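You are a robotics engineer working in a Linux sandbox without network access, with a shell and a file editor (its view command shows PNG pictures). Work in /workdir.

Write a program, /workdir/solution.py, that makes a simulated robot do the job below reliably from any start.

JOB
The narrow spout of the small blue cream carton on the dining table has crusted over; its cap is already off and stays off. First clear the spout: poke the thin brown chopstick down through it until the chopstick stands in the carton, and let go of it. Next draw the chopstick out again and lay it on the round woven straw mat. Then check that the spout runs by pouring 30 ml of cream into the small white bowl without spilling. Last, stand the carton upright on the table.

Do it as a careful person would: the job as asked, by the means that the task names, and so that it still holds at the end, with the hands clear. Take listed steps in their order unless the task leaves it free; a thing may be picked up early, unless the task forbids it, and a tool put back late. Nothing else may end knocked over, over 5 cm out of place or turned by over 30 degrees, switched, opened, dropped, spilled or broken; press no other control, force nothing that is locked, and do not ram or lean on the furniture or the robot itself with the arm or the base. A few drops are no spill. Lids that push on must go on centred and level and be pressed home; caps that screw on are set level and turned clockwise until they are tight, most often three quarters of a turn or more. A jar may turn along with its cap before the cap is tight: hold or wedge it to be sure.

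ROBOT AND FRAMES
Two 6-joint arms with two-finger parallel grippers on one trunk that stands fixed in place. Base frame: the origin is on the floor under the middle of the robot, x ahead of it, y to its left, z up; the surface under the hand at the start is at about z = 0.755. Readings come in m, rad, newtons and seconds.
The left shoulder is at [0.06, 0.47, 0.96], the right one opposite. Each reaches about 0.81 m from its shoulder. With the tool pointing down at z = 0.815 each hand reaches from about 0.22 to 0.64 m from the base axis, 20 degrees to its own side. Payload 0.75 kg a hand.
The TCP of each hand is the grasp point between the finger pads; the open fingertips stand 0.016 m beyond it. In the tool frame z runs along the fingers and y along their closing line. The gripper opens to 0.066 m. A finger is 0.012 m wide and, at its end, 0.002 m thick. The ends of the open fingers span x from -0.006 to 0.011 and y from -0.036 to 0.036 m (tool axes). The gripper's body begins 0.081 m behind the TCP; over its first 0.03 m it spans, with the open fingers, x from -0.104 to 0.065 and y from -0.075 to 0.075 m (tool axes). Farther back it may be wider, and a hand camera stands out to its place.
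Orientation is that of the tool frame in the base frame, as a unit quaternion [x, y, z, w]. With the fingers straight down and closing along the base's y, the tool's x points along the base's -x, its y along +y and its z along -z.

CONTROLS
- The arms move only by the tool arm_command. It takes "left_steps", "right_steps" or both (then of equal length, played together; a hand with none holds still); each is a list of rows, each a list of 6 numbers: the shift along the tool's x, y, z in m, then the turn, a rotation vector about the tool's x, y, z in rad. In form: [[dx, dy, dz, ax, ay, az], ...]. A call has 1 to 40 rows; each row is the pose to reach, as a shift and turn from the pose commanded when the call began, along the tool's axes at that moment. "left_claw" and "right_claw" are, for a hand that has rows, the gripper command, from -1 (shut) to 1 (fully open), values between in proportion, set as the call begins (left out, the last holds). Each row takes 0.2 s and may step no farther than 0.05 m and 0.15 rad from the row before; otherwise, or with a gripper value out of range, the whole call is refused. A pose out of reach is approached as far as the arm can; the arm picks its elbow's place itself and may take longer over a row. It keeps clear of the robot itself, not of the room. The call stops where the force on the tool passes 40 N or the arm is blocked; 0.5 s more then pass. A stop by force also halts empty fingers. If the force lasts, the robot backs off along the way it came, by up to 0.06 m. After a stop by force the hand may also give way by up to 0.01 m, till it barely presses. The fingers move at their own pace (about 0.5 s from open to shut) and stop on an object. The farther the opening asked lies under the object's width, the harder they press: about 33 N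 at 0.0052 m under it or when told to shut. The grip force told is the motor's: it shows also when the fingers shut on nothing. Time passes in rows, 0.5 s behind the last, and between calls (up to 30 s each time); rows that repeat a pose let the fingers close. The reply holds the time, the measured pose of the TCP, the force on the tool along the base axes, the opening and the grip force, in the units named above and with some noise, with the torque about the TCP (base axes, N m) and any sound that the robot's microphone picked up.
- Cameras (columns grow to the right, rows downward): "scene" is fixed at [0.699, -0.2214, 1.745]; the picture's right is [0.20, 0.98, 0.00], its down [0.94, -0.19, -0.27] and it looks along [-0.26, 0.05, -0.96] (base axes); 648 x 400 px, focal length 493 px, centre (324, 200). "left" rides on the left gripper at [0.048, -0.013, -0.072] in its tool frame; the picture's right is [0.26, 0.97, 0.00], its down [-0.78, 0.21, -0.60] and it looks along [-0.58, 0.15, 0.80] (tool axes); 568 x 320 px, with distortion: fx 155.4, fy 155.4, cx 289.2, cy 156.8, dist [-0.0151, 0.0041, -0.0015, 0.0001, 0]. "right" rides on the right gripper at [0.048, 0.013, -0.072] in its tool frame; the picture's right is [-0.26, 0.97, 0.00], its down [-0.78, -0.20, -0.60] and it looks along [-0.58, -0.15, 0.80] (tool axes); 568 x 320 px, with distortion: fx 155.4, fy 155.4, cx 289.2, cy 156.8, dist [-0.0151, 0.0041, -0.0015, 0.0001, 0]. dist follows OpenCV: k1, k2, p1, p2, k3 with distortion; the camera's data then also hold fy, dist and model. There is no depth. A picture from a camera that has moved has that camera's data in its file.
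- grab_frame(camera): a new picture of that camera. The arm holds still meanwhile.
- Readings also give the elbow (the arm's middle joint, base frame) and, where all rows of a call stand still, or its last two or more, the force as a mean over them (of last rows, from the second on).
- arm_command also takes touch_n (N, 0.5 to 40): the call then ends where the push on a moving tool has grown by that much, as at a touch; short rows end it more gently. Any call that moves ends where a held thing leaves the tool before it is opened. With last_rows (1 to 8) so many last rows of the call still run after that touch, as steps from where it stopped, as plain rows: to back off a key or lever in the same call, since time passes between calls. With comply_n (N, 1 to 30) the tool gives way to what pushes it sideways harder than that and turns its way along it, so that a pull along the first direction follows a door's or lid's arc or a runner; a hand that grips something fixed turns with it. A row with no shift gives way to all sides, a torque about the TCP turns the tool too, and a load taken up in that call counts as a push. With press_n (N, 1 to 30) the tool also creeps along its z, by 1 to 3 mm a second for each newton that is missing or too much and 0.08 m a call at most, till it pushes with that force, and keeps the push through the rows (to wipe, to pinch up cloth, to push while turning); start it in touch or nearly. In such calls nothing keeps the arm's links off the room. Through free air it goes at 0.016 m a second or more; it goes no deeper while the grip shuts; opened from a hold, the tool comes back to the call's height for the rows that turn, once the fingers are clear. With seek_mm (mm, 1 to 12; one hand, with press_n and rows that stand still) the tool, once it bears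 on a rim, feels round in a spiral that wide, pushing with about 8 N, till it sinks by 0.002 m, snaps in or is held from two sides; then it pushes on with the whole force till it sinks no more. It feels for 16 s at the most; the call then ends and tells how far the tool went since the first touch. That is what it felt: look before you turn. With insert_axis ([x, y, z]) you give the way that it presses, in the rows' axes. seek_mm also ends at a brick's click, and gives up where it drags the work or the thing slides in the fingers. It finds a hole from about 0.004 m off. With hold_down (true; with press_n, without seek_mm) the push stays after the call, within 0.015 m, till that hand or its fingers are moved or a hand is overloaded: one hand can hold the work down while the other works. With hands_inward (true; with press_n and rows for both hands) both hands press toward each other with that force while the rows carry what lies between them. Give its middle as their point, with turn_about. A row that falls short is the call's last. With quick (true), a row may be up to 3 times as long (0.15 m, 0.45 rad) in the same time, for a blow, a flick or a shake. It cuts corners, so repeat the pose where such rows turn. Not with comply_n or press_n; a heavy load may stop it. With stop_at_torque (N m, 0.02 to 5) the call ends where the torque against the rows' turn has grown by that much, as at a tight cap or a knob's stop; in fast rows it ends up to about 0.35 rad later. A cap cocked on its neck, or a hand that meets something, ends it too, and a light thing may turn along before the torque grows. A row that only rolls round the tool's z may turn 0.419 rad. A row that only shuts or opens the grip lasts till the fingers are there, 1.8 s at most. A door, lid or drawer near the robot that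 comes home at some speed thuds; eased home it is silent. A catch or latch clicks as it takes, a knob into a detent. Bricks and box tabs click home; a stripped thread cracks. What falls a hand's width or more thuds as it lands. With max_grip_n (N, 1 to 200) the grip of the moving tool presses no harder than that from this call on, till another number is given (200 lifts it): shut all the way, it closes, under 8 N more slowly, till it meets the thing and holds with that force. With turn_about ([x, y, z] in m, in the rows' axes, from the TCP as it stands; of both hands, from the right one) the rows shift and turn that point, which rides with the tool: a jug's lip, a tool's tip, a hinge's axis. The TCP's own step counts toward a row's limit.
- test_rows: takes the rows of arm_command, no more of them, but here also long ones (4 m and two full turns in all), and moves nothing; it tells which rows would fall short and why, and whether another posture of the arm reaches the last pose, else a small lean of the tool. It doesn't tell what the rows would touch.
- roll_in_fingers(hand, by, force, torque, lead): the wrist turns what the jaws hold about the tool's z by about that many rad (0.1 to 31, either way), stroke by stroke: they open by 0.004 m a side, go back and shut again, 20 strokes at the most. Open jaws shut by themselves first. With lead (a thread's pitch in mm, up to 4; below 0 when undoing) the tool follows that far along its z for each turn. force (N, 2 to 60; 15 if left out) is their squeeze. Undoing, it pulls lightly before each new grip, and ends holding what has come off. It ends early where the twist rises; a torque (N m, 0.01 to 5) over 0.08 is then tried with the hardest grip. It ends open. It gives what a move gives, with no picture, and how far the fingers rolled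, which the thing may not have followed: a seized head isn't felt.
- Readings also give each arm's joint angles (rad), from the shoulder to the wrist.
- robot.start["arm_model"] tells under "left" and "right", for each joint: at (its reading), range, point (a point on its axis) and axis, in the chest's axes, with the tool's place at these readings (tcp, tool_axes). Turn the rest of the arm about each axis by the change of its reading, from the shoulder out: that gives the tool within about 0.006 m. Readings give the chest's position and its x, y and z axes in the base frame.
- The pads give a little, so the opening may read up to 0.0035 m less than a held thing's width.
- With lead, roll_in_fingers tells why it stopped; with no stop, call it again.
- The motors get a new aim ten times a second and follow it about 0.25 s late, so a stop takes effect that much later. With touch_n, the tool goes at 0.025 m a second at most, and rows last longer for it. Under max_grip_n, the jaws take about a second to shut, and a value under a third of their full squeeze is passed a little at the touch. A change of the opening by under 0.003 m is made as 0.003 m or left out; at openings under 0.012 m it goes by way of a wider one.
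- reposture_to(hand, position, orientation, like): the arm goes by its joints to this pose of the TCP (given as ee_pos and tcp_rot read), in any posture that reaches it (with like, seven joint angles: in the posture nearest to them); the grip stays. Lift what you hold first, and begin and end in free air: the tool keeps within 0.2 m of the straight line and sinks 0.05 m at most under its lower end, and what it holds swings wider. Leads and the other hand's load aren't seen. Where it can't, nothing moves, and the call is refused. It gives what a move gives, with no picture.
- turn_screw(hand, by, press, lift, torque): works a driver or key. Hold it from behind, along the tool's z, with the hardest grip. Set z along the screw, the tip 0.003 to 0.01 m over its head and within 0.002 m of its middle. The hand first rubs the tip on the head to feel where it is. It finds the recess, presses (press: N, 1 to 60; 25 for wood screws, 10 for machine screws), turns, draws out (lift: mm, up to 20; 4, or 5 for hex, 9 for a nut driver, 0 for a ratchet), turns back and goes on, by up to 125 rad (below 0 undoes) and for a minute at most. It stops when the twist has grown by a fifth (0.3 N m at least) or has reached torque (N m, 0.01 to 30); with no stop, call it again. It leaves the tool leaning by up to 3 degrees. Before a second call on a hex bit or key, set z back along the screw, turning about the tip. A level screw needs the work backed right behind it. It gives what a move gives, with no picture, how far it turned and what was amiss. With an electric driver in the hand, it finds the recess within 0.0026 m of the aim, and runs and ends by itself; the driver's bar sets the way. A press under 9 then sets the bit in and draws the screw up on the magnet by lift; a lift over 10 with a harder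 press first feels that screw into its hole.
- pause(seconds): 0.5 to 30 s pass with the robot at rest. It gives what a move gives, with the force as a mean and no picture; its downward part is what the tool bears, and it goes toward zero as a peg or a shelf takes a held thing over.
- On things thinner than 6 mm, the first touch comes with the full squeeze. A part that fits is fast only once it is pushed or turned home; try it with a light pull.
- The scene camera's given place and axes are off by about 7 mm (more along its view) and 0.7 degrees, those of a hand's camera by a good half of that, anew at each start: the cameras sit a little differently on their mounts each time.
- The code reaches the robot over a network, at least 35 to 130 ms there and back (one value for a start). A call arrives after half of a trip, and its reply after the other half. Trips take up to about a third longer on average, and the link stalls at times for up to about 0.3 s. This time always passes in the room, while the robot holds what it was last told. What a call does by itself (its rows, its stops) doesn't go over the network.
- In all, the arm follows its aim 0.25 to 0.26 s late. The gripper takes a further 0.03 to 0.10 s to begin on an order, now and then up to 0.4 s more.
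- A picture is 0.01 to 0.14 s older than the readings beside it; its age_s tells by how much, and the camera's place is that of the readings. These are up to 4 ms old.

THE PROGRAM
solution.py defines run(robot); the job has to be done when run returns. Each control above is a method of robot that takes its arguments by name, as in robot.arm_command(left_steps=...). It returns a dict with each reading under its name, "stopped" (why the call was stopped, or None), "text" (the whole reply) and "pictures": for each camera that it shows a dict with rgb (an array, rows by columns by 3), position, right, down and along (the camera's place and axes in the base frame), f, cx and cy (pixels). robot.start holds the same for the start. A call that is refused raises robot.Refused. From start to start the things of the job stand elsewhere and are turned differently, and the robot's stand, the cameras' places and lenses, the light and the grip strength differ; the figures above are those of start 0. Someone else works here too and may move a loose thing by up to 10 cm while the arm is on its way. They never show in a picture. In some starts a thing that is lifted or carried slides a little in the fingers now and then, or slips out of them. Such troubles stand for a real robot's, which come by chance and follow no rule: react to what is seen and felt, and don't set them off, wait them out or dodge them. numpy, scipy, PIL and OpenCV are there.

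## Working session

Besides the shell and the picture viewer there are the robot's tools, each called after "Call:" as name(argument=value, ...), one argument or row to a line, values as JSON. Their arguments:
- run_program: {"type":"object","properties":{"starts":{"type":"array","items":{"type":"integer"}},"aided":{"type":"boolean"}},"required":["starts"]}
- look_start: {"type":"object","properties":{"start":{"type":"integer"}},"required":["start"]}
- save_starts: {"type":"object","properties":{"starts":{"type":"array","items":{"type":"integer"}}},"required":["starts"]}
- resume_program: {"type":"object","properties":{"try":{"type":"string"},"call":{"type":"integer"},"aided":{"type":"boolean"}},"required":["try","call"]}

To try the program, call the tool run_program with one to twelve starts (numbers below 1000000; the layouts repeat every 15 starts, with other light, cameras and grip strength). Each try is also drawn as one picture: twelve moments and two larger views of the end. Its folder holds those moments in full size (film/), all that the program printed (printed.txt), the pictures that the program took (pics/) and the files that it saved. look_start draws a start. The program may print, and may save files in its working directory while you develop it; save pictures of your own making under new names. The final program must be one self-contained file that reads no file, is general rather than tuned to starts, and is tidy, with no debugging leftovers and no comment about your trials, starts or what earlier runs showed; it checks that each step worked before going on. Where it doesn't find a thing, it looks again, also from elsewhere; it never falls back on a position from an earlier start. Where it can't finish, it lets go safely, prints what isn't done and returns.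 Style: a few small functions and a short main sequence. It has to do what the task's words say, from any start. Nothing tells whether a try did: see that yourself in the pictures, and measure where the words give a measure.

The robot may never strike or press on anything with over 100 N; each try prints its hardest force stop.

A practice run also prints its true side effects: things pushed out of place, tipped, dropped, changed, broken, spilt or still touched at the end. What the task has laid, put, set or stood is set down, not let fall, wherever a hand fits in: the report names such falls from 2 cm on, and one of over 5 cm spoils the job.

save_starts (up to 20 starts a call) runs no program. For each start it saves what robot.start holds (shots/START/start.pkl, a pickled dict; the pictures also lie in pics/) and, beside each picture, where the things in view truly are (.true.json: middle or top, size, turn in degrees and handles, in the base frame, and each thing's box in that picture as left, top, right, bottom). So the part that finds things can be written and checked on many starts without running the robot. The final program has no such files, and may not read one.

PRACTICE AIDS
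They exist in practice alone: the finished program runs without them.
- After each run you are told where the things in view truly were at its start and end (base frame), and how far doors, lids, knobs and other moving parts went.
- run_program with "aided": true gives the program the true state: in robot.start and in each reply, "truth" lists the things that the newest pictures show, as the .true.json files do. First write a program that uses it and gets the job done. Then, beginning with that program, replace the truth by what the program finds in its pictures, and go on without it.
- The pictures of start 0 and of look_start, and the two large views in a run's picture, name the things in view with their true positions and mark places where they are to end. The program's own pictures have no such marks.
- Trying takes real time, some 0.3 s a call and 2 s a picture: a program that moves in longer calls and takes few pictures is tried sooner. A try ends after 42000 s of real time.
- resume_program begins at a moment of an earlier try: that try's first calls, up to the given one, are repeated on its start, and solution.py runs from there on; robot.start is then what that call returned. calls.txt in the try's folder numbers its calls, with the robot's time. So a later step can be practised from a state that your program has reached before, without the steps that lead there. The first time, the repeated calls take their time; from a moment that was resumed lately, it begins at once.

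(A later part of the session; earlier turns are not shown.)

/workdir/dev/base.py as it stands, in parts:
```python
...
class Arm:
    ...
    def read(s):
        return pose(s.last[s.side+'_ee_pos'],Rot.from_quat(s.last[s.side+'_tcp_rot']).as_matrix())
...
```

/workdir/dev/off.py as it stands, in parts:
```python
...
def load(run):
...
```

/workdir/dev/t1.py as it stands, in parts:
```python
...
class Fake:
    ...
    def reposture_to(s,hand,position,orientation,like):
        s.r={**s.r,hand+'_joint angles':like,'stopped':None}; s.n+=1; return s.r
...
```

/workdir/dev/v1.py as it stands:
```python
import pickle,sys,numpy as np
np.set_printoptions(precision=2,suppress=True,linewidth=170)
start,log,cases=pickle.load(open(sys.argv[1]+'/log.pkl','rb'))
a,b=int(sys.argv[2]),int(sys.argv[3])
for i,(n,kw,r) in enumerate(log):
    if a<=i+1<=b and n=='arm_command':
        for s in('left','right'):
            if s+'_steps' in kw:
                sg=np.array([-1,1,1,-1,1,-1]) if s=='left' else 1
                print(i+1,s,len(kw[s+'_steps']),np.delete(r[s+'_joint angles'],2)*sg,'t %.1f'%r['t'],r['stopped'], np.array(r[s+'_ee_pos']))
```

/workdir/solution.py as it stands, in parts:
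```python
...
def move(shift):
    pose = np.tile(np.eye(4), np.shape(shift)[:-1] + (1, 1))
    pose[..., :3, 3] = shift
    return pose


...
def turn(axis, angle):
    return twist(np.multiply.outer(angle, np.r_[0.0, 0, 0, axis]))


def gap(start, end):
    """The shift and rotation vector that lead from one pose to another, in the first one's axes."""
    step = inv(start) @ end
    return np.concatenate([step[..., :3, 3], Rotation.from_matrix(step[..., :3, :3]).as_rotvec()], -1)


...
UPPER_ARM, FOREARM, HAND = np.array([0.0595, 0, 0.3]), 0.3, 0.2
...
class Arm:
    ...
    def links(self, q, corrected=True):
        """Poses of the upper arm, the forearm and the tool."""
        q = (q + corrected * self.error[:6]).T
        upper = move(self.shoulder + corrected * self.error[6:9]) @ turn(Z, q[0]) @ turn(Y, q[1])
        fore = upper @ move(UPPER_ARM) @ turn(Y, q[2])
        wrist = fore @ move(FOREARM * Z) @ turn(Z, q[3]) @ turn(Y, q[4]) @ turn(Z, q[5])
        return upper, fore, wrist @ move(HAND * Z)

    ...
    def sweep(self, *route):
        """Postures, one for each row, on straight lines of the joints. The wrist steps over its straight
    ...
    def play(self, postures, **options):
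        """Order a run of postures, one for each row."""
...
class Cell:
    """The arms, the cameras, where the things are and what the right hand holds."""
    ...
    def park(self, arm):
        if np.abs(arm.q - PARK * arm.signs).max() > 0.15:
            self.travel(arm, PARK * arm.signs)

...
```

View /workdir/m.png

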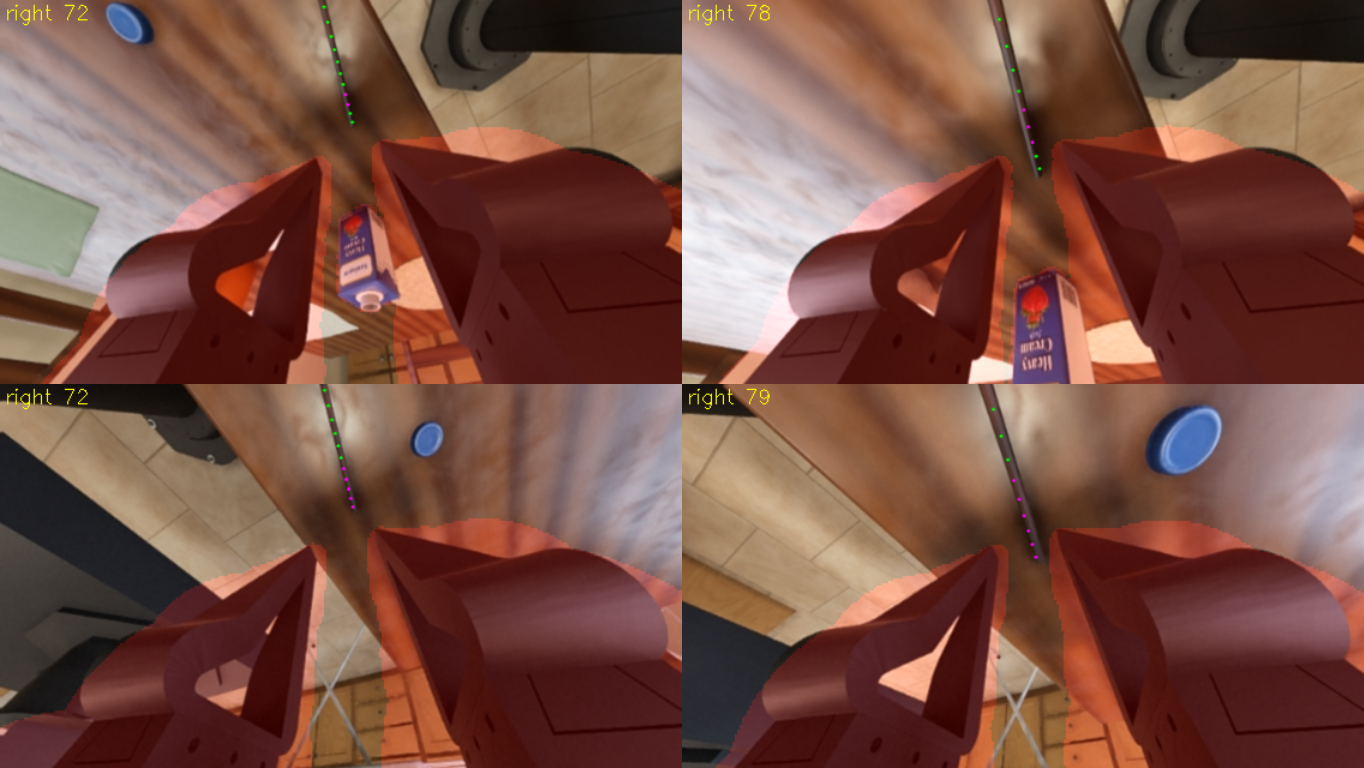

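View /workdir/runs/021_start43/film.png

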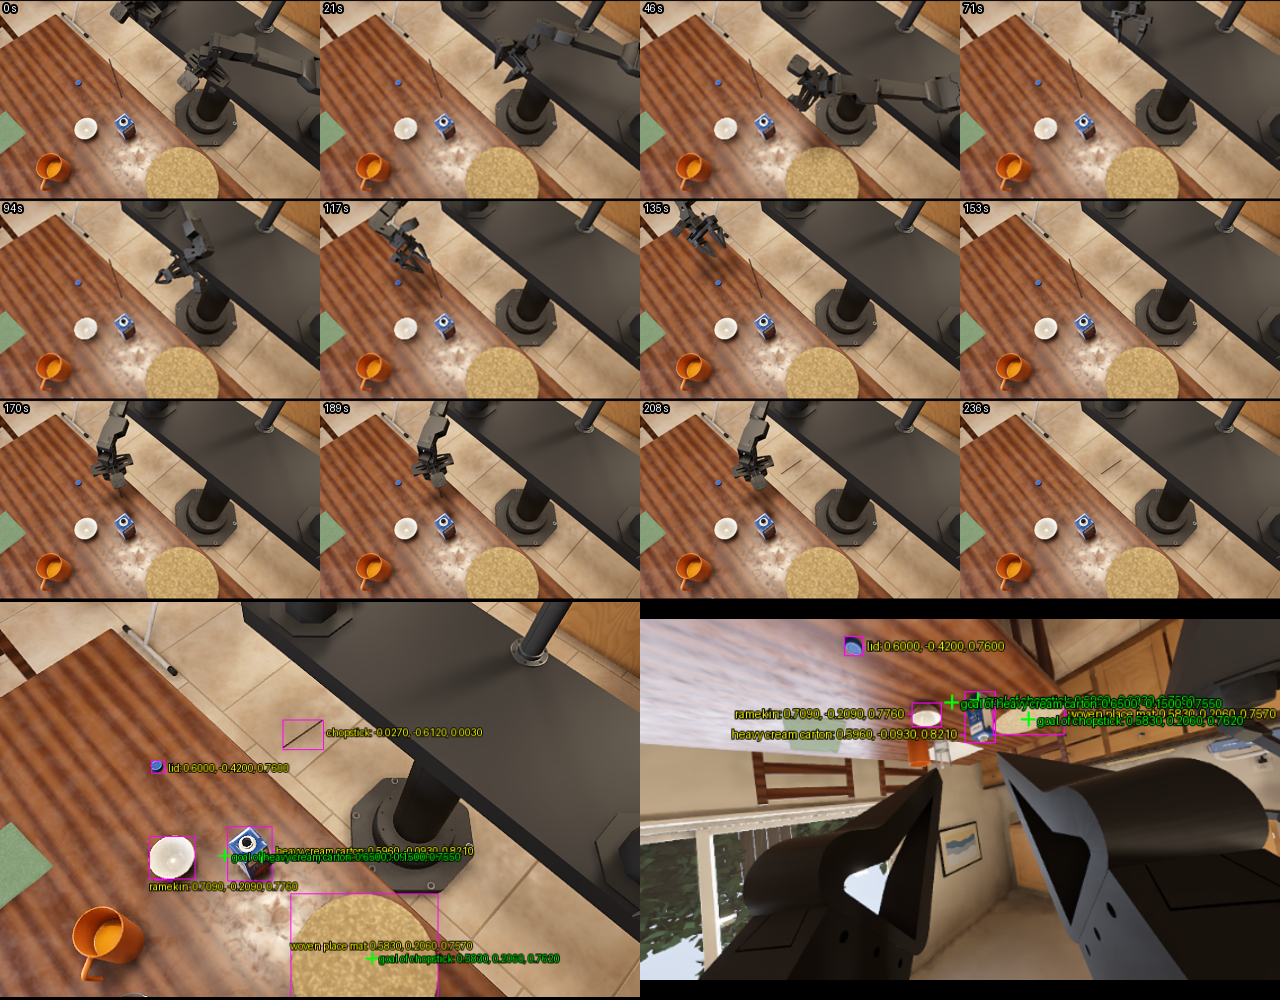

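```bash
cd /workdir && export OMP_NUM_THREADS=1; cat > dev/v4.py <<'E'
import pickle,numpy as np,glob,re
for run in sorted(glob.glob('/workdir/runs/01[679]_*')+glob.glob('/workdir/runs/021_*')):
    try: start,log=pickle.load(open(run+'/log.pkl','rb'))[:2]
    except Exception as e: continue
    out=[]
    for i,(n,kw,r) in enumerate(log):
        if n=='arm_command' and kw.get('right_claw')==-1 and kw.get('max_grip_n')==200 and r and r['right_ee_pos'][2]<.8 and r['right_ee_pos'][2]>.76:
            nx=[(round(x[2]['right_gripper_width']*1e3,1),round(x[2]['right_finger_force'])) for x in log[i:i+12] if x[2] and x[0]!='grab_frame'][:5]
            r2=log[i+1][2]
            out.append(f"call {i+1} {nx} {'SLIP %s dz %.3f'%(r2['stopped'][:18],r2['right_ee_pos'][2]-r['right_ee_pos'][2]) if r2['stopped'] else ''}")
    hold=re.findall(r'hold (\[.*?\])',open(run+'/verbose.txt').read()) if glob.glob(run+'/verbose.txt') else ['']
    print(run[-11:],out,hold[:1])
E
python dev/v4.py; python - <<'E'
import pickle
start,log,cases=pickle.load(open(f'/workdir/runs/021_start43/log.pkl','rb'))
for c in (123,124,125,126): print(c,[l for l in log[c-1][2]['text'].split('\n') if l.startswith('right') and 'joint' not in l or 'ound' in l or 'stop' in l])
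E
```

```text
/016_start0 ['call 103 [(4.3, 33), (4.3, 33), (4.3, 33), (4.3, 33), (4.3, 33)] '] ['[0.0812 0.0012 0.0133]']
016_start13 ['call 96 [(4.5, 33), (4.5, 33), (4.5, 34), (4.5, 33), (4.5, 33)] '] ['[0.083  0.001  0.0138]']
/016_start2 ['call 90 [(4.6, 28), (4.6, 28), (4.6, 28), (4.6, 28), (4.6, 28)] '] ['[0.0791 0.0005 0.0104]']
/016_start7 ['call 90 [(4.5, 33), (4.5, 33), (4.5, 33), (4.2, 33), (4.2, 33)] '] ['[ 0.0811 -0.0005  0.0129]']
/017_start0 ['call 115 [(4.7, 33), (4.7, 33), (4.7, 33), (4.7, 34), (4.7, 33)] '] ['[ 0.0851 -0.0033  0.0152]']
017_start13 ['call 116 [(4.5, 33), (4.5, 33), (4.5, 34), (4.5, 33), (4.5, 33)] '] ['[0.0831 0.0019 0.0114]']
/017_start3 ['call 117 [(4.5, 32), (0.0, 25), (0.0, 25), (34.0, 0), (34.0, 0)] SLIP stopped in row 6 ( dz 0.065', 'call 141 [(4.3, 33), (4.3, 33), (4.3, 33), (4.3, 33), (4.3, 33)] '] ['[0.0885 0.0016 0.0161]']
/017_start8 ['call 114 [(4.4, 33), (4.4, 33), (4.4, 33), (4.4, 33), (4.4, 33)] '] ['[0.077  0.0026 0.0161]']
/019_start0 ['call 82 [(4.7, 33), (4.7, 33), (4.7, 33), (4.7, 33), (4.7, 33)] '] ['[ 0.0872 -0.      0.0119]']
/019_start1 ['call 84 [(4.6, 33), (4.6, 33), (4.6, 34), (4.6, 33), (4.6, 33)] ', 'call 343 [(9.2, 33), (5.5, 33), (5.5, 34), (5.5, 33)] '] ['[0.083  0.0011 0.0131]']
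/019_start3 [] []
/019_start4 ['call 82 [(4.7, 27), (4.7, 27), (4.7, 27), (4.7, 26), (4.7, 27)] '] []
021_start32 ['call 84 [(4.4, 33), (4.4, 33), (4.4, 33), (4.4, 33), (4.4, 33)] ', 'call 403 [(8.8, 33), (5.4, 33), (5.1, 33), (5.1, 33)] '] ['[0.0771 0.0017 0.0144]']
021_start33 ['call 84 [(4.7, 23), (4.7, 23), (4.7, 23), (4.7, 23), (4.7, 23)] ', 'call 295 [(9.4, 23), (5.2, 23), (5.1, 23), (5.1, 23)] '] ['[0.0808 0.0028 0.0107]']
021_start34 ['call 83 [(4.6, 33), (4.6, 33), (4.6, 33), (4.6, 33), (4.6, 33)] ', 'call 305 [(9.2, 32), (4.8, 33), (4.8, 33), (4.8, 33)] '] ['[0.0833 0.0021 0.0128]']
021_start35 ['call 116 [(4.7, 21), (4.7, 21), (4.7, 20), (4.7, 21), (4.7, 21)] '] ['[0.0848 0.0009 0.012 ]']
021_start36 ['call 84 [(4.6, 28), (4.6, 28), (4.6, 28), (4.6, 28), (4.6, 28)] '] ['[ 0.0811 -0.0018  0.0169]']
021_start37 ['call 82 [(4.5, 33), (4.5, 32), (4.5, 33), (4.5, 33), (4.5, 33)] ', 'call 394 [(6.3, 33), (3.6, 33), (3.4, 33), (3.4, 33)] '] ['[0.0852 0.0011 0.0142]']
021_start39 ['call 85 [(4.6, 33), (4.6, 33), (4.6, 33), (4.6, 33), (4.6, 33)] '] ['[ 0.0851 -0.0007  0.0129]']
021_start40 ['call 81 [(4.5, 33), (4.5, 33), (4.5, 34), (4.5, 33), (4.5, 33)] ', 'call 305 [(7.4, 33), (3.2, 33), (3.2, 33), (3.2, 33)] '] ['[0.0868 0.0017 0.0156]']
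021_start41 ['call 85 [(4.4, 33), (4.4, 33), (4.4, 33), (4.4, 33), (4.4, 33)] '] ['[ 0.0752 -0.0011  0.0113]']
021_start42 ['call 85 [(4.4, 33), (4.4, 33), (4.4, 33), (4.4, 33), (4.4, 33)] '] ['[0.0847 0.0042 0.0154]']
021_start43 ['call 124 [(4.6, 33), (0.0, 26), (0.0, 26), (33.9, 0), (33.9, 0)] SLIP stopped in row 9 ( dz 0.100'] []
021_start44 [] []
123 ['right_ee_pos: [0.4974, -0.2484, 0.7706]', 'right_tcp_rot: [-0.537, 0.844, 0.0, 0.005]', 'right_contact_force: [11.5, 7.1, 8.0]', 'right_wrist_torque: [-0.37, 0.28, 0.02]', 'right_gripper_width: 0.0339', 'right_finger_force: 0.1', 'right_elbow: [0.278, -0.3602, 1.1438]']
124 ['right_ee_pos: [0.4974, -0.2487, 0.7707]', 'right_tcp_rot: [-0.537, 0.843, 0.0, 0.005]', 'right_contact_force: [-0.7, 0.2, 5.8]', 'right_mean force: [2.18, 1.29, 6.14]', 'right_wrist_torque: [0.02, -0.12, 0.01]', 'right_gripper_width: 0.0046', 'right_finger_force: 32.7', 'right_elbow: [0.278, -0.3602, 1.1438]']
125 ['right_ee_pos: [0.4976, -0.2496, 0.8704]', 'right_tcp_rot: [-0.535, 0.845, 0.002, 0.0]', 'right_contact_force: [9.2, 3.3, 1.6]', 'right_wrist_torque: [-0.15, 0.38, 0.0]', 'right_gripper_width: 0.0', 'right_finger_force: 25.7', 'right_elbow: [0.2488, -0.3751, 1.181]', 'stopped in row 9 (right hand): the held thing left the tool; the commanded pose is now the measured one']
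126 ['right_ee_pos: [0.4975, -0.2497, 0.8702]', 'right_tcp_rot: [-0.535, 0.845, 0.002, 0.0]', 'right_contact_force: [7.9, 4.5, 1.5]', 'right_mean force: [8.92, 4.38, 1.7]', 'right_wrist_torque: [-0.12, 0.35, 0.0]', 'right_gripper_width: 0.0', 'right_finger_force: 25.8', 'right_elbow: [0.2488, -0.3751, 1.181]']
```

```bash
cd /workdir && export OMP_NUM_THREADS=1; cat > dev/v5.py <<'E'
import pickle,numpy as np,glob,sys
for run in sorted(sum([glob.glob('/workdir/runs/'+p+'_*') for p in sys.argv[1:]],[])):
    try: start,log=pickle.load(open(run+'/log.pkl','rb'))[:2]
    except Exception as e: continue
    last={t['name']:(np.array(t['centre']),t['yaw']) for t in start.get('truth') or []}; out=[]; w=.066; heldsince={}
    for i,(n,kw,r) in enumerate(log):
        if not r: continue
        if 'right_gripper_width' in r: tcp=np.array(r['right_ee_pos']); f=r['right_finger_force']
        for t in r.get('truth') or []:
            c=np.array(t['centre']); nm=t['name']
            if nm in last and nm!='cream carton top':
                d=np.linalg.norm(c-last[nm][0])
                if d>.012 and abs(c[2]-last[nm][0][2])<.003 and c[2]<.825 and f<3: out.append(f"{nm[:9]} call {i+1} by {(c-last[nm][0]).round(3)} yaw {last[nm][1]}->{t['yaw']} tcp dist {np.linalg.norm(tcp-last[nm][0]):.2f}")
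            last[nm]=(c,t['yaw'])
    print(run[-11:],out)
E
python dev/v5.py 015 016 017 019 021; python - <<'E'
import pickle
start,log,cases=pickle.load(open(f'/workdir/runs/017_start3/log.pkl','rb'))
for i,(n,kw,r) in enumerate(log):
    if r is None: print(i+1,n,kw)
E
grep -h REFUSED runs/017_start3/verbose.txt runs/016_start13/*.txt | head -5; grep -n "def go" -A14 dev/src017/a_base.py
```

```text
208 reposture_to {'hand': 'right', 'position': [0.4298310867950921, 0.03388435525884026, 1.1384901158634864], 'like': [1.0004890869333742, 0.2736219120873385, 0.0, 1.549328116362154, 0.9201571194217245, -0.25, -2.189128549575646], 'orientation': [-0.6432541701969744, 0.3667898276370515, -0.16704120465752412, 0.6509888868580992]}
209 reposture_to {'hand': 'right', 'position': [0.4364057756645209, 0.07127819361405567, 0.8747092163225934], 'like': [1.1199781738667485, 0.830243824174677, 0.0, 1.1316562327243078, 2.210314238843449, -0.69770381526855, -1.7622570991512918], 'orientation': [-0.15084693172230781, 0.8947320733735663, 0.0880144532563898, 0.41103914179136686]}
211 reposture_to {'hand': 'right', 'position': [0.40839202803137076, 0.00045905365263548825, 1.2500247381236018], 'like': [1.0004890869333742, 0.10153533846113699, 0.0, 1.5345296814535079, 0.9201571194217245, -0.25, -2.189128549575646], 'orientation': [-0.5809048707000551, 0.3455152042286755, -0.16990916836183126, 0.7171468812944525]}
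212 reposture_to {'hand': 'right', 'position': [0.4265880845163299, 0.05099641175642876, 1.047349543264367], 'like': [1.1199781738667485, 0.4911706769222739, 0.0, 1.2421593629070156, 2.210314238843449, -0.69770381526855, -1.7622570991512918], 'orientation': [-0.11204562925800238, 0.8594384289456343, 0.1717834252010173, 0.46829672072506007]}
214 reposture_to {'hand': 'right', 'position': [0.3950068195871158, -0.020409615734484493, 1.173649344514101], 'like': [1.0004890869333742, 0.041535338461136995, 0.0, 1.7595296814535075, 0.9201571194217245, -0.25, -2.189128549575646], 'orientation': [-0.6362329030564449, 0.36446059568956335, -0.16745299698093044, 0.6590414714265571]}
215 reposture_to {'hand': 'right', 'position': [0.407019730390218, 0.010571317535398861, 0.9891485961941608], 'like': [1.1199781738667485, 0.4311706769222739, 0.0, 1.4671593629070154, 2.210314238843449, -0.69770381526855, -1.7622570991512918], 'orientation': [-0.1402318252737214, 0.8860710886363007, 0.11147473664040007, 0.42753531334175787]}
217 reposture_to {'hand': 'right', 'position': [0.5572738417218199, -0.21105399944969264, 1.173649344514101], 'like': [0.550342360853362, 0.041535338461136995, 0.0, 1.7595296814535075, 0.9201571194217245, -0.25, -2.189128549575646], 'orientation': [-0.5388461278362271, 0.49726118213462767, -0.3103129287852664, 0.6050471498046142]}
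218 reposture_to {'hand': 'right', 'position': [0.5913309581700793, -0.2072667882852901, 0.9891485961941608], 'like': [0.6339847217067239, 0.4311706769222739, 0.0, 1.4671593629070154, 2.210314238843449, -0.69770381526855, -1.7622570991512918], 'orientation': [0.07708768667884364, 0.8937809728894561, 0.005329459150547716, 0.4417970777726401]}
220 reposture_to {'hand': 'right', 'position': [0.5199459850576376, -0.05897936321391556, 1.1295041740259524], 'like': [0.7929890869333742, 0.2526219120873385, 0.0, 1.5948281163621538, 0.9191571194217244, -0.25, -2.189128549575646], 'orientation': [-0.6094608440934073, 0.43440725841585326, -0.23240735991735817, 0.6211558841456926]}
221 reposture_to {'hand': 'right', 'position': [0.4364057756645209, 0.07127819361405567, 0.8747092163225934], 'like': [1.1199781738667485, 0.830243824174677, 0.0, 1.1316562327243078, 2.210314238843449, -0.69770381526855, -1.7622570991512918], 'orientation': [-0.15084693172230781, 0.8947320733735663, 0.0880144532563898, 0.41103914179136686]}
223 reposture_to {'hand': 'right', 'position': [0.4947352926618449, -0.08457573556118489, 1.2428663585592483], 'like': [0.7929890869333742, 0.08683533846113695, 0.0, 1.5663796814535078, 0.9191571194217244, -0.25, -2.189128549575646], 'orientation': [-0.5478641237536602, 0.40615089502303753, -0.24277103894088695, 0.689890263032594]}
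224 reposture_to {'hand': 'right', 'position': [0.4265880845163299, 0.05099641175642876, 1.047349543264367], 'like': [1.1199781738667485, 0.4911706769222739, 0.0, 1.2421593629070156, 2.210314238843449, -0.69770381526855, -1.7622570991512918], 'orientation': [-0.11204562925800238, 0.8594384289456343, 0.1717834252010173, 0.46829672072506007]}
226 reposture_to {'hand': 'right', 'position': [0.4763171220152874, -0.10327567233497656, 1.1663628922601388], 'like': [0.7929890869333742, 0.02683533846113695, 0.0, 1.7913796814535075, 0.9191571194217244, -0.25, -2.189128549575646], 'orientation': [-0.6005432551697086, 0.43040991836377096, -0.23410989308246088, 0.6318921259243392]}
227 reposture_to {'hand': 'right', 'position': [0.407019730390218, 0.010571317535398861, 0.9891485961941608], 'like': [1.1199781738667485, 0.4311706769222739, 0.0, 1.4671593629070154, 2.210314238843449, -0.69770381526855, -1.7622570991512918], 'orientation': [-0.1402318252737214, 0.8860710886363007, 0.11147473664040007, 0.42753531334175787]}
229 reposture_to {'hand': 'right', 'position': [0.5841211261359656, -0.2880726476973656, 1.1663628922601388], 'like': [0.405092360853362, 0.02683533846113695, 0.0, 1.7913796814535075, 0.9191571194217244, -0.25, -2.189128549575646], 'orientation': [-0.506328673097702, 0.5380856567079803, -0.3515080963033141, 0.5749236115150274]}
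230 reposture_to {'hand': 'right', 'position': [0.5913309581700793, -0.2072667882852901, 0.9891485961941608], 'like': [0.6339847217067239, 0.4311706769222739, 0.0, 1.4671593629070154, 2.210314238843449, -0.69770381526855, -1.7622570991512918], 'orientation': [0.07708768667884364, 0.8937809728894561, 0.005329459150547716, 0.4417970777726401]}
232 reposture_to {'hand': 'right', 'position': [0.570218337050578, -0.133683394802939, 1.1231110232515642], 'like': [0.6474890869333743, 0.23862191208733852, 0.0, 1.625328116362154, 0.9261571194217245, -0.25, -2.195128549575646], 'orientation': [-0.5809936166727772, 0.4809143404247404, -0.27545050739181764, 0.5960661310097339]}
233 reposture_to {'hand': 'right', 'position': [0.4364057756645209, 0.07127819361405567, 0.8747092163225934], 'like': [1.1199781738667485, 0.830243824174677, 0.0, 1.1316562327243078, 2.210314238843449, -0.69770381526855, -1.7622570991512918], 'orientation': [-0.15084693172230781, 0.8947320733735663, 0.0880144532563898, 0.41103914179136686]}
235 reposture_to {'hand': 'right', 'position': [0.5437168123724727, -0.15372517131565436, 1.2377016931588498], 'like': [0.6474890869333743, 0.07703533846113697, 0.0, 1.5877296814535078, 0.9261571194217245, -0.25, -2.195128549575646], 'orientation': [-0.5205222034905936, 0.44778071013236886, -0.29131847708236436, 0.6660950504372934]}
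236 reposture_to {'hand': 'right', 'position': [0.4265880845163299, 0.05099641175642876, 1.047349543264367], 'like': [1.1199781738667485, 0.4911706769222739, 0.0, 1.2421593629070156, 2.210314238843449, -0.69770381526855, -1.7622570991512918], 'orientation': [-0.11204562925800238, 0.8594384289456343, 0.1717834252010173, 0.46829672072506007]}
238 reposture_to {'hand': 'right', 'position': [0.5219645537746096, -0.17017531562849575, 1.1611352677154], 'like': [0.6474890869333743, 0.017035338461136917, 0.0, 1.8127296814535079, 0.9261571194217245, -0.25, -2.195128549575646], 'orientation': [-0.5710086019219959, 0.4755580635052646, -0.27837260686985743, 0.6085247706631917]}
239 reposture_to {'hand': 'right', 'position': [0.407019730390218, 0.010571317535398861, 0.9891485961941608], 'like': [1.1199781738667485, 0.4311706769222739, 0.0, 1.4671593629070154, 2.210314238843449, -0.69770381526855, -1.7622570991512918], 'orientation': [-0.1402318252737214, 0.8860710886363007, 0.11147473664040007, 0.42753531334175787]}
241 reposture_to {'hand': 'right', 'position': [0.5960702218585413, -0.34374676415373684, 1.1611352677154], 'like': [0.3032423608533619, 0.017035338461136917, 0.0, 1.8127296814535079, 0.9261571194217245, -0.25, -2.195128549575646], 'orientation': [-0.4811199103614301, 0.5663302279479696, -0.3784840910286528, 0.5518545982452485]}
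242 reposture_to {'hand': 'right', 'position': [0.5913309581700793, -0.2072667882852901, 0.9891485961941608], 'like': [0.6339847217067239, 0.4311706769222739, 0.0, 1.4671593629070154, 2.210314238843449, -0.69770381526855, -1.7622570991512918], 'orientation': [0.07708768667884364, 0.8937809728894561, 0.005329459150547716, 0.4417970777726401]}
244 reposture_to {'hand': 'right', 'position': [0.49990954417192046, -0.18685441537131448, 1.3452803528516593], 'like': [0.6474890869333743, -0.0845512351650646, 0.0, 1.5501312465448616, 0.9261571194217245, -0.25, -2.195128549575646], 'orientation': [-0.4548921699565261, 0.41020936196940566, -0.3042993433704448, 0.7295226539931522]}
245 reposture_to {'hand': 'right', 'position': [0.39729078329120626, -0.009527133290578235, 1.200813834773653], 'like': [1.1199781738667485, 0.15209752966987078, 0.0, 1.352662493089723, 2.210314238843449, -0.69770381526855, -1.7622570991512918], 'orientation': [-0.07178248389287109, 0.812931817315223, 0.2533111639777591, 0.519444500988288]}
247 reposture_to {'hand': 'right', 'position': [0.5837599378844959, -0.1242281105414289, 1.2001429963910495], 'like': [0.6464890869333741, 0.2546219120873385, 0.0, 1.4473281163621539, 0.9261571194217245, -0.25, -2.197128549575646], 'orientation': [-0.5324488039383973, 0.4540474990290048, -0.28955092105014224, 0.6530692183291832]}
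248 reposture_to {'hand': 'right', 'position': [0.4364057756645209, 0.07127819361405567, 0.8747092163225934], 'like': [1.1199781738667485, 0.830243824174677, 0.0, 1.1316562327243078, 2.210314238843449, -0.69770381526855, -1.7622570991512918], 'orientation': [-0.15084693172230781, 0.8947320733735663, 0.0880144532563898, 0.41103914179136686]}
250 reposture_to {'hand': 'right', 'position': [0.5456382410322781, -0.15299776282740524, 1.292811872375921], 'like': [0.6464890869333741, 0.08823533846113696, 0.0, 1.4631296814535077, 0.9261571194217245, -0.25, -2.197128549575646], 'orientation': [-0.4839629307431618, 0.42666980428982926, -0.3001258660145592, 0.7026074468170539]}
251 reposture_to {'hand': 'right', 'position': [0.4265880845163299, 0.05099641175642876, 1.047349543264367], 'like': [1.1199781738667485, 0.4911706769222739, 0.0, 1.2421593629070156, 2.210314238843449, -0.69770381526855, -1.7622570991512918], 'orientation': [-0.11204562925800238, 0.8594384289456343, 0.1717834252010173, 0.46829672072506007]}
253 reposture_to {'hand': 'right', 'position': [0.531272527831866, -0.16383926800011817, 1.2158939930179506], 'like': [0.6464890869333741, 0.028235338461136905, 0.0, 1.6881296814535078, 0.9261571194217245, -0.25, -2.197128549575646], 'orientation': [-0.53693617099821, 0.456535678259106, -0.28845154659481814, 0.648128403958148]}
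254 reposture_to {'hand': 'right', 'position': [0.407019730390218, 0.010571317535398861, 0.9891485961941608], 'like': [1.1199781738667485, 0.4311706769222739, 0.0, 1.4671593629070154, 2.210314238843449, -0.69770381526855, -1.7622570991512918], 'orientation': [-0.1402318252737214, 0.8860710886363007, 0.11147473664040007, 0.42753531334175787]}
256 reposture_to {'hand': 'right', 'position': [0.6069316571358961, -0.3407596342010691, 1.2158939930179506], 'like': [0.30254236085336195, 0.028235338461136905, 0.0, 1.6881296814535078, 0.9261571194217245, -0.25, -2.197128549575646], 'orientation': [-0.450890268813477, 0.5416855570707342, -0.3951088221431999, 0.5892060262886762]}
257 reposture_to {'hand': 'right', 'position': [0.5913309581700793, -0.2072667882852901, 0.9891485961941608], 'like': [0.6339847217067239, 0.4311706769222739, 0.0, 1.4671593629070154, 2.210314238843449, -0.69770381526855, -1.7622570991512918], 'orientation': [0.07708768667884364, 0.8937809728894561, 0.005329459150547716, 0.4417970777726401]}
259 reposture_to {'hand': 'right', 'position': [0.4967185792421409, -0.1899164148251303, 1.3764816207235522], 'like': [0.6464890869333741, -0.07815123516506461, 0.0, 1.4789312465448616, 0.9261571194217245, -0.25, -2.197128549575646], 'orientation': [-0.43273478632490553, 0.3968744774311044, -0.30900021270300476, 0.7481645022437406]}
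260 reposture_to {'hand': 'right', 'position': [0.39729078329120626, -0.009527133290578235, 1.200813834773653], 'like': [1.1199781738667485, 0.15209752966987078, 0.0, 1.352662493089723, 2.210314238843449, -0.69770381526855, -1.7622570991512918], 'orientation': [-0.07178248389287109, 0.812931817315223, 0.2533111639777591, 0.519444500988288]}
262 reposture_to {'hand': 'right', 'position': [0.4759356535182146, -0.20560085691280838, 1.2164358751480366], 'like': [0.6464890869333741, -0.1981512351650646, 0.0, 1.9289312465448616, 0.9261571194217245, -0.25, -2.197128549575646], 'orientation': [-0.5413956454213863, 0.4590001414788635, -0.28733718772493794, 0.6431539207619492]}
263 reposture_to {'hand': 'right', 'position': [0.36463516552453445, -0.0769884239313736, 1.0655463713909084], 'like': [1.1199781738667485, 0.032097529669870783, 0.0, 1.802662493089723, 2.210314238843449, -0.69770381526855, -1.7622570991512918], 'orientation': [-0.12947505639491255, 0.8765149933667354, 0.13482240805440926, 0.44359958798589555]}
266 reposture_to {'hand': 'right', 'position': [0.5498604776299816, -0.036779222829930264, 1.0810947166140492], 'like': [0.804985449244499, 0.4191625494497847, 0.0, 1.439770821816205, 1.350876159228966, -0.27446921017903325, -2.048504732767528], 'orientation': [-0.4712624182672057, 0.6215561044485686, -0.07374745582555263, 0.6214024902677198]}
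267 reposture_to {'hand': 'right', 'position': [0.4364057756645209, 0.07127819361405567, 0.8747092163225934], 'like': [1.1199781738667485, 0.830243824174677, 0.0, 1.1316562327243078, 2.210314238843449, -0.69770381526855, -1.7622570991512918], 'orientation': [-0.15084693172230781, 0.8947320733735663, 0.0880144532563898, 0.41103914179136686]}
269 reposture_to {'hand': 'right', 'position': [0.5191158203885238, -0.17497241546387732, 0.8735730339422111], 'like': [0.44871808732448354, 0.4454176777590848, 0.0, 1.8791994573078252, 1.6311778503913297, 0.3404200453536734, -1.886263284853707], 'orientation': [-0.37340006049767827, 0.8220730849885958, 0.19319189619169647, 0.3839858447957684]}
208 REFUSED reposture_to it found no way there; nothing moved
209 REFUSED reposture_to it found no way there; nothing moved
211 REFUSED reposture_to it found no way there; nothing moved
212 REFUSED reposture_to it found no way there; nothing moved
214 REFUSED reposture_to it found no way there; nothing movedTraceback (most recent call last):
  File "/workdir/dev/v5.py", line 5, in <module>
    last={t['name']:(np.array(t['centre']),t['yaw']) for t in start.get('truth') or []}; out=[]; w=.066; heldsince={}
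                              ~^^^^^^^^^^
KeyError: 'centre'
```

```bash
cd /workdir && export OMP_NUM_THREADS=1; sed -i "s/for t in start.get('truth') or \[\]}/for t in start.get('truth') or [] if 'centre' in t}/; s/            c=np.array(t\['centre'\])/            if 'centre' not in t: continue\n            c=np.array(t['centre'])/" dev/v5.py; python dev/v5.py 015 016 017 019 021 | cut -c1-400; grep -n "reposture_to" -B8 -A5 dev/src017/a_base.py | head -30
```

```text
179-        self.reading.update(reading)
180-        self.ordered = self.q if reading['stopped'] else ordered
181-        if reading['stopped']:
182-            raise Failure(f"the {self.side} arm was stopped: {reading['stopped']}")
183-
184-    def jump(self, q):
185-        """Go to a posture by the joints."""
186-        pose, self.sense = self.links(q, corrected=False)[2], np.where(q < self.q, -1, 1)
187:        self.note(self.robot.reposture_to(
188-            hand=self.side, position=pose[:3, 3].tolist(), like=np.insert(q * self.signs, 2, 0).tolist(),
189-            orientation=Rotation.from_matrix(pose[:3, :3]).as_quat().tolist()), q)
190-
191-    def play(self, postures, **options):
192-        """Order a run of postures, one for each row."""Traceback (most recent call last):
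  File "/workdir/dev/v5.py", line 15, in <module>
    last[nm]=(c,t['yaw'])
                ~^^^^^^^
KeyError: 'yaw'
```

```bash
cd /workdir && export OMP_NUM_THREADS=1; sed -i "s/t\['yaw'\]/t.get('yaw')/g" dev/v5.py; python dev/v5.py 015 016 017 019 021 | cut -c1-400; python dev/v1.py runs/017_start3 195 207; grep -n "settle stick" runs/017_start3/verbose.txt | tail -12 | cut -c1-150
```

```text
015_start17 []
015_start20 []
015_start21 []
015_start22 []
015_start23 []
015_start24 []
015_start25 []
015_start26 []
015_start27 []
015_start28 []
015_start29 []
015_start31 []
/016_start0 ['chopstick call 81 by [ 0.016 -0.013  0.   ] yaw 137.0->137.0 tcp dist 0.10', 'chopstick call 82 by [ 0.04  -0.029  0.   ] yaw 137.0->-42.0 tcp dist 0.10']
016_start13 []
/016_start2 []
/016_start7 []
/017_start0 []
017_start13 []
/017_start3 []
/017_start8 []
/019_start0 []
/019_start1 []
/019_start3 []
/019_start4 []
021_start32 []
021_start33 []
021_start34 []
021_start35 []
021_start36 []
021_start37 []
021_start39 []
021_start40 []
021_start41 []
021_start42 []
021_start43 []
021_start44 []
198 right 3 [ 0.85  0.13  1.9  -0.33  0.46 -2.63] t 221.0 None [ 0.4  -0.12  0.96]
199 right 1 [ 0.85  0.13  1.91 -0.35  0.46 -2.62] t 221.8 None [ 0.4  -0.12  0.96]
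200 right 1 [ 0.85  0.13  1.91 -0.33  0.45 -2.64] t 222.7 None [ 0.4  -0.12  0.96]
201 right 2 [ 0.85  0.13  1.91 -0.32  0.45 -2.65] t 224.2 None [ 0.4  -0.12  0.96]
202 right 15 [ 0.88 -0.28  1.97 -0.37  0.56 -2.62] t 227.8 None [ 0.36 -0.16  1.11]
11:125 settle stick 0.33 [ 0.4269 -0.316   0.7581] z [0.32 0.95 0.  ] err [3. 1. 0.] tilt 23
13:131 settle stick 0.37 [ 0.4274 -0.3153  0.7581] z [0.32 0.95 0.  ] err [3. 2. 0.] tilt 23
15:138 settle stick 0.28 [ 0.4285 -0.3156  0.758 ] z [0.3  0.96 0.  ] err [ 4.  1. -0.] tilt 23
16:138 settle stick 0.27 [ 0.4258 -0.3219  0.758 ] z [0.31 0.95 0.  ] err [ 2. -5.  0.] tilt 23
22:157 settle stick 0.69 [ 0.4026 -0.1071  1.0405] z [ 0.05 -0.03  1.  ] err [ 1. -0.  1.] tilt 91
25:163 settle stick 0.73 [ 0.4062 -0.1103  1.0106] z [-0.    0.01  1.  ] err [ 0. -0. -1.] tilt 89
28:168 settle stick 0.80 [ 0.405  -0.1087  0.9775] z [ 0.   -0.01  1.  ] err [ 1.  0. -1.] tilt 90
30:179 settle stick 0.70 [ 0.4051 -0.1102  0.869 ] z [ 0.01 -0.01  1.  ] err [ 0.  2. -0.] tilt 90
32:183 settle stick 0.70 [ 0.405 -0.11   0.869] z [ 0.01 -0.01  1.  ] err [ 0.  2. -0.] tilt 90
34:192 settle stick 0.71 [ 0.4054 -0.1111  0.869 ] z [-0.01 -0.01  1.  ] err [ 0.  1. -0.] tilt 90
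36:197 settle stick 0.68 [ 0.4052 -0.1107  0.869 ] z [-0.   -0.02  1.  ] err [ 0.  1. -0.] tilt 90
38:205 settle stick 0.59 [ 0.3807 -0.1375  1.0244] z [-0.18 -0.2   0.96] err [ 2.  1. -5.] tilt 101
```

```bash
cd /workdir && cat > dev/p10.py <<'E'

def jump(self,q):
    pose=self.links(q,corrected=False)[2]
    self.reading.update(self.robot.reposture_to(hand=self.side, position=pose[:3, 3].tolist(), like=np.insert(q * self.signs, 2, 0).tolist(), orientation=Rotation.from_matrix(pose[:3, :3]).as_quat().tolist())); self.ordered=q
def run(robot):
    cell=Cell(robot); rng=np.random.default_rng(1)
    for arm in cell.arms.values():
        t=arm.reading['t']; jump(arm,arm.q); print(arm.side,'anchor %.1f s'%(arm.reading['t']-t),(arm.q-arm.ordered).round(3), gap(arm.links(arm.q,corrected=False)[2], (lambda p:(p.__setitem__((slice(3),slice(3)),Rotation.from_quat(arm.reading[arm.side+'_tcp_rot']).as_matrix()),p)[1])(move(arm.reading[arm.side+'_ee_pos']))).round(4))
    cell.park(cell.right); cell.park(cell.left)
    from collections import Counter
    res=Counter()
    for arm in cell.arms.values():
      def rows(qs,W): return gap(arm.links(arm.ordered,corrected=False)[2],W@arm.links(np.array(qs),corrected=False)[2])
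      for k in range(30):
        s=np.sign(arm.ordered[4])
        q=np.array([rng.uniform(-.3,.3),rng.uniform(-.5,.1),rng.uniform(1.1,1.5),rng.uniform(-2.6,2.6),s*.3,rng.uniform(-2.6,2.6)])
        arm.play(arm.sweep(arm.ordered,q))
        qs=[np.r_[q[:4],s*x,q[5]] for x in [.19,.064,-.064,-.19,-.3]]
        for d in (0,.001,.002,.004,.008,.015,.03):
            Wr=arm.links(qs[1],corrected=False)[1]@move(FOREARM*Z)@turn(Z,q[3]); W=Wr@turn(X,d*rng.choice([-1,1]))@inv(Wr)
            r=robot.test_rows(**{arm.side+'_steps':rows(qs,W).tolist()})
            res[d]+='short' in r['text']
        try: arm.play(qs)
        except Failure as e: print(k,e,arm.q.round(2)); res['real']+=1; x=arm.q; x[4]=.25; jump(arm,x)
      cell.park(arm)
    print(res)
E
cat src/*.py dev/p10.py > solution.py
```

```text
(no output)
```

Call:
run_program(
  starts=[44],
  aided=true,
)

```text
start 44: the program ran to its end; ended at 410 s after 550 calls; force stops 0; side effects: none; picture: runs/022_start44/film.png
truly, at the start (base frame, m): chopstick middle [0.48, -0.311, 0.758], turned -178.0 degrees; cream carton top [0.548, -0.175, 0.759], turned 97.0 degrees; woven place mat middle [0.63, 0.089, 0.757], turned 63.0 degrees; heavy cream carton middle [0.548, -0.175, 0.821], turned 97.0 degrees; ramekin middle [0.647, -0.193, 0.776], turned -70.0 degrees; dining table top [0.6, -0.15, 0.755], turned 90.0 degrees; lid middle [0.55, -0.42, 0.76], turned 90.0 degrees
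truly, at the end (base frame, m): chopstick middle [0.48, -0.311, 0.758], turned -178.0 degrees; cream carton top [0.548, -0.175, 0.759], turned 97.0 degrees; woven place mat middle [0.63, 0.089, 0.757], turned 63.0 degrees; heavy cream carton middle [0.548, -0.175, 0.821], turned 97.0 degrees; ramekin middle [0.647, -0.193, 0.776], turned -70.0 degrees; dining table top [0.6, -0.15, 0.755], turned 90.0 degrees; lid middle [0.55, -0.42, 0.76], turned 90.0 degrees
left anchor 0.8 s [ 0.     0.007  0.001 -0.002 -0.002  0.   ] [-0.0003  0.0004 -0.0001 -0.0028 -0.0005 -0.0001]
right anchor 0.8 s [0. 0. 0. 0. 0. 0.] [-0.0002  0.0001 -0.0006 -0.     -0.0016  0.    ]
Counter({0.03: 60, 0.015: 56, 0.008: 2, 0: 0, 0.001: 0, 0.002: 0, 0.004: 0})
```

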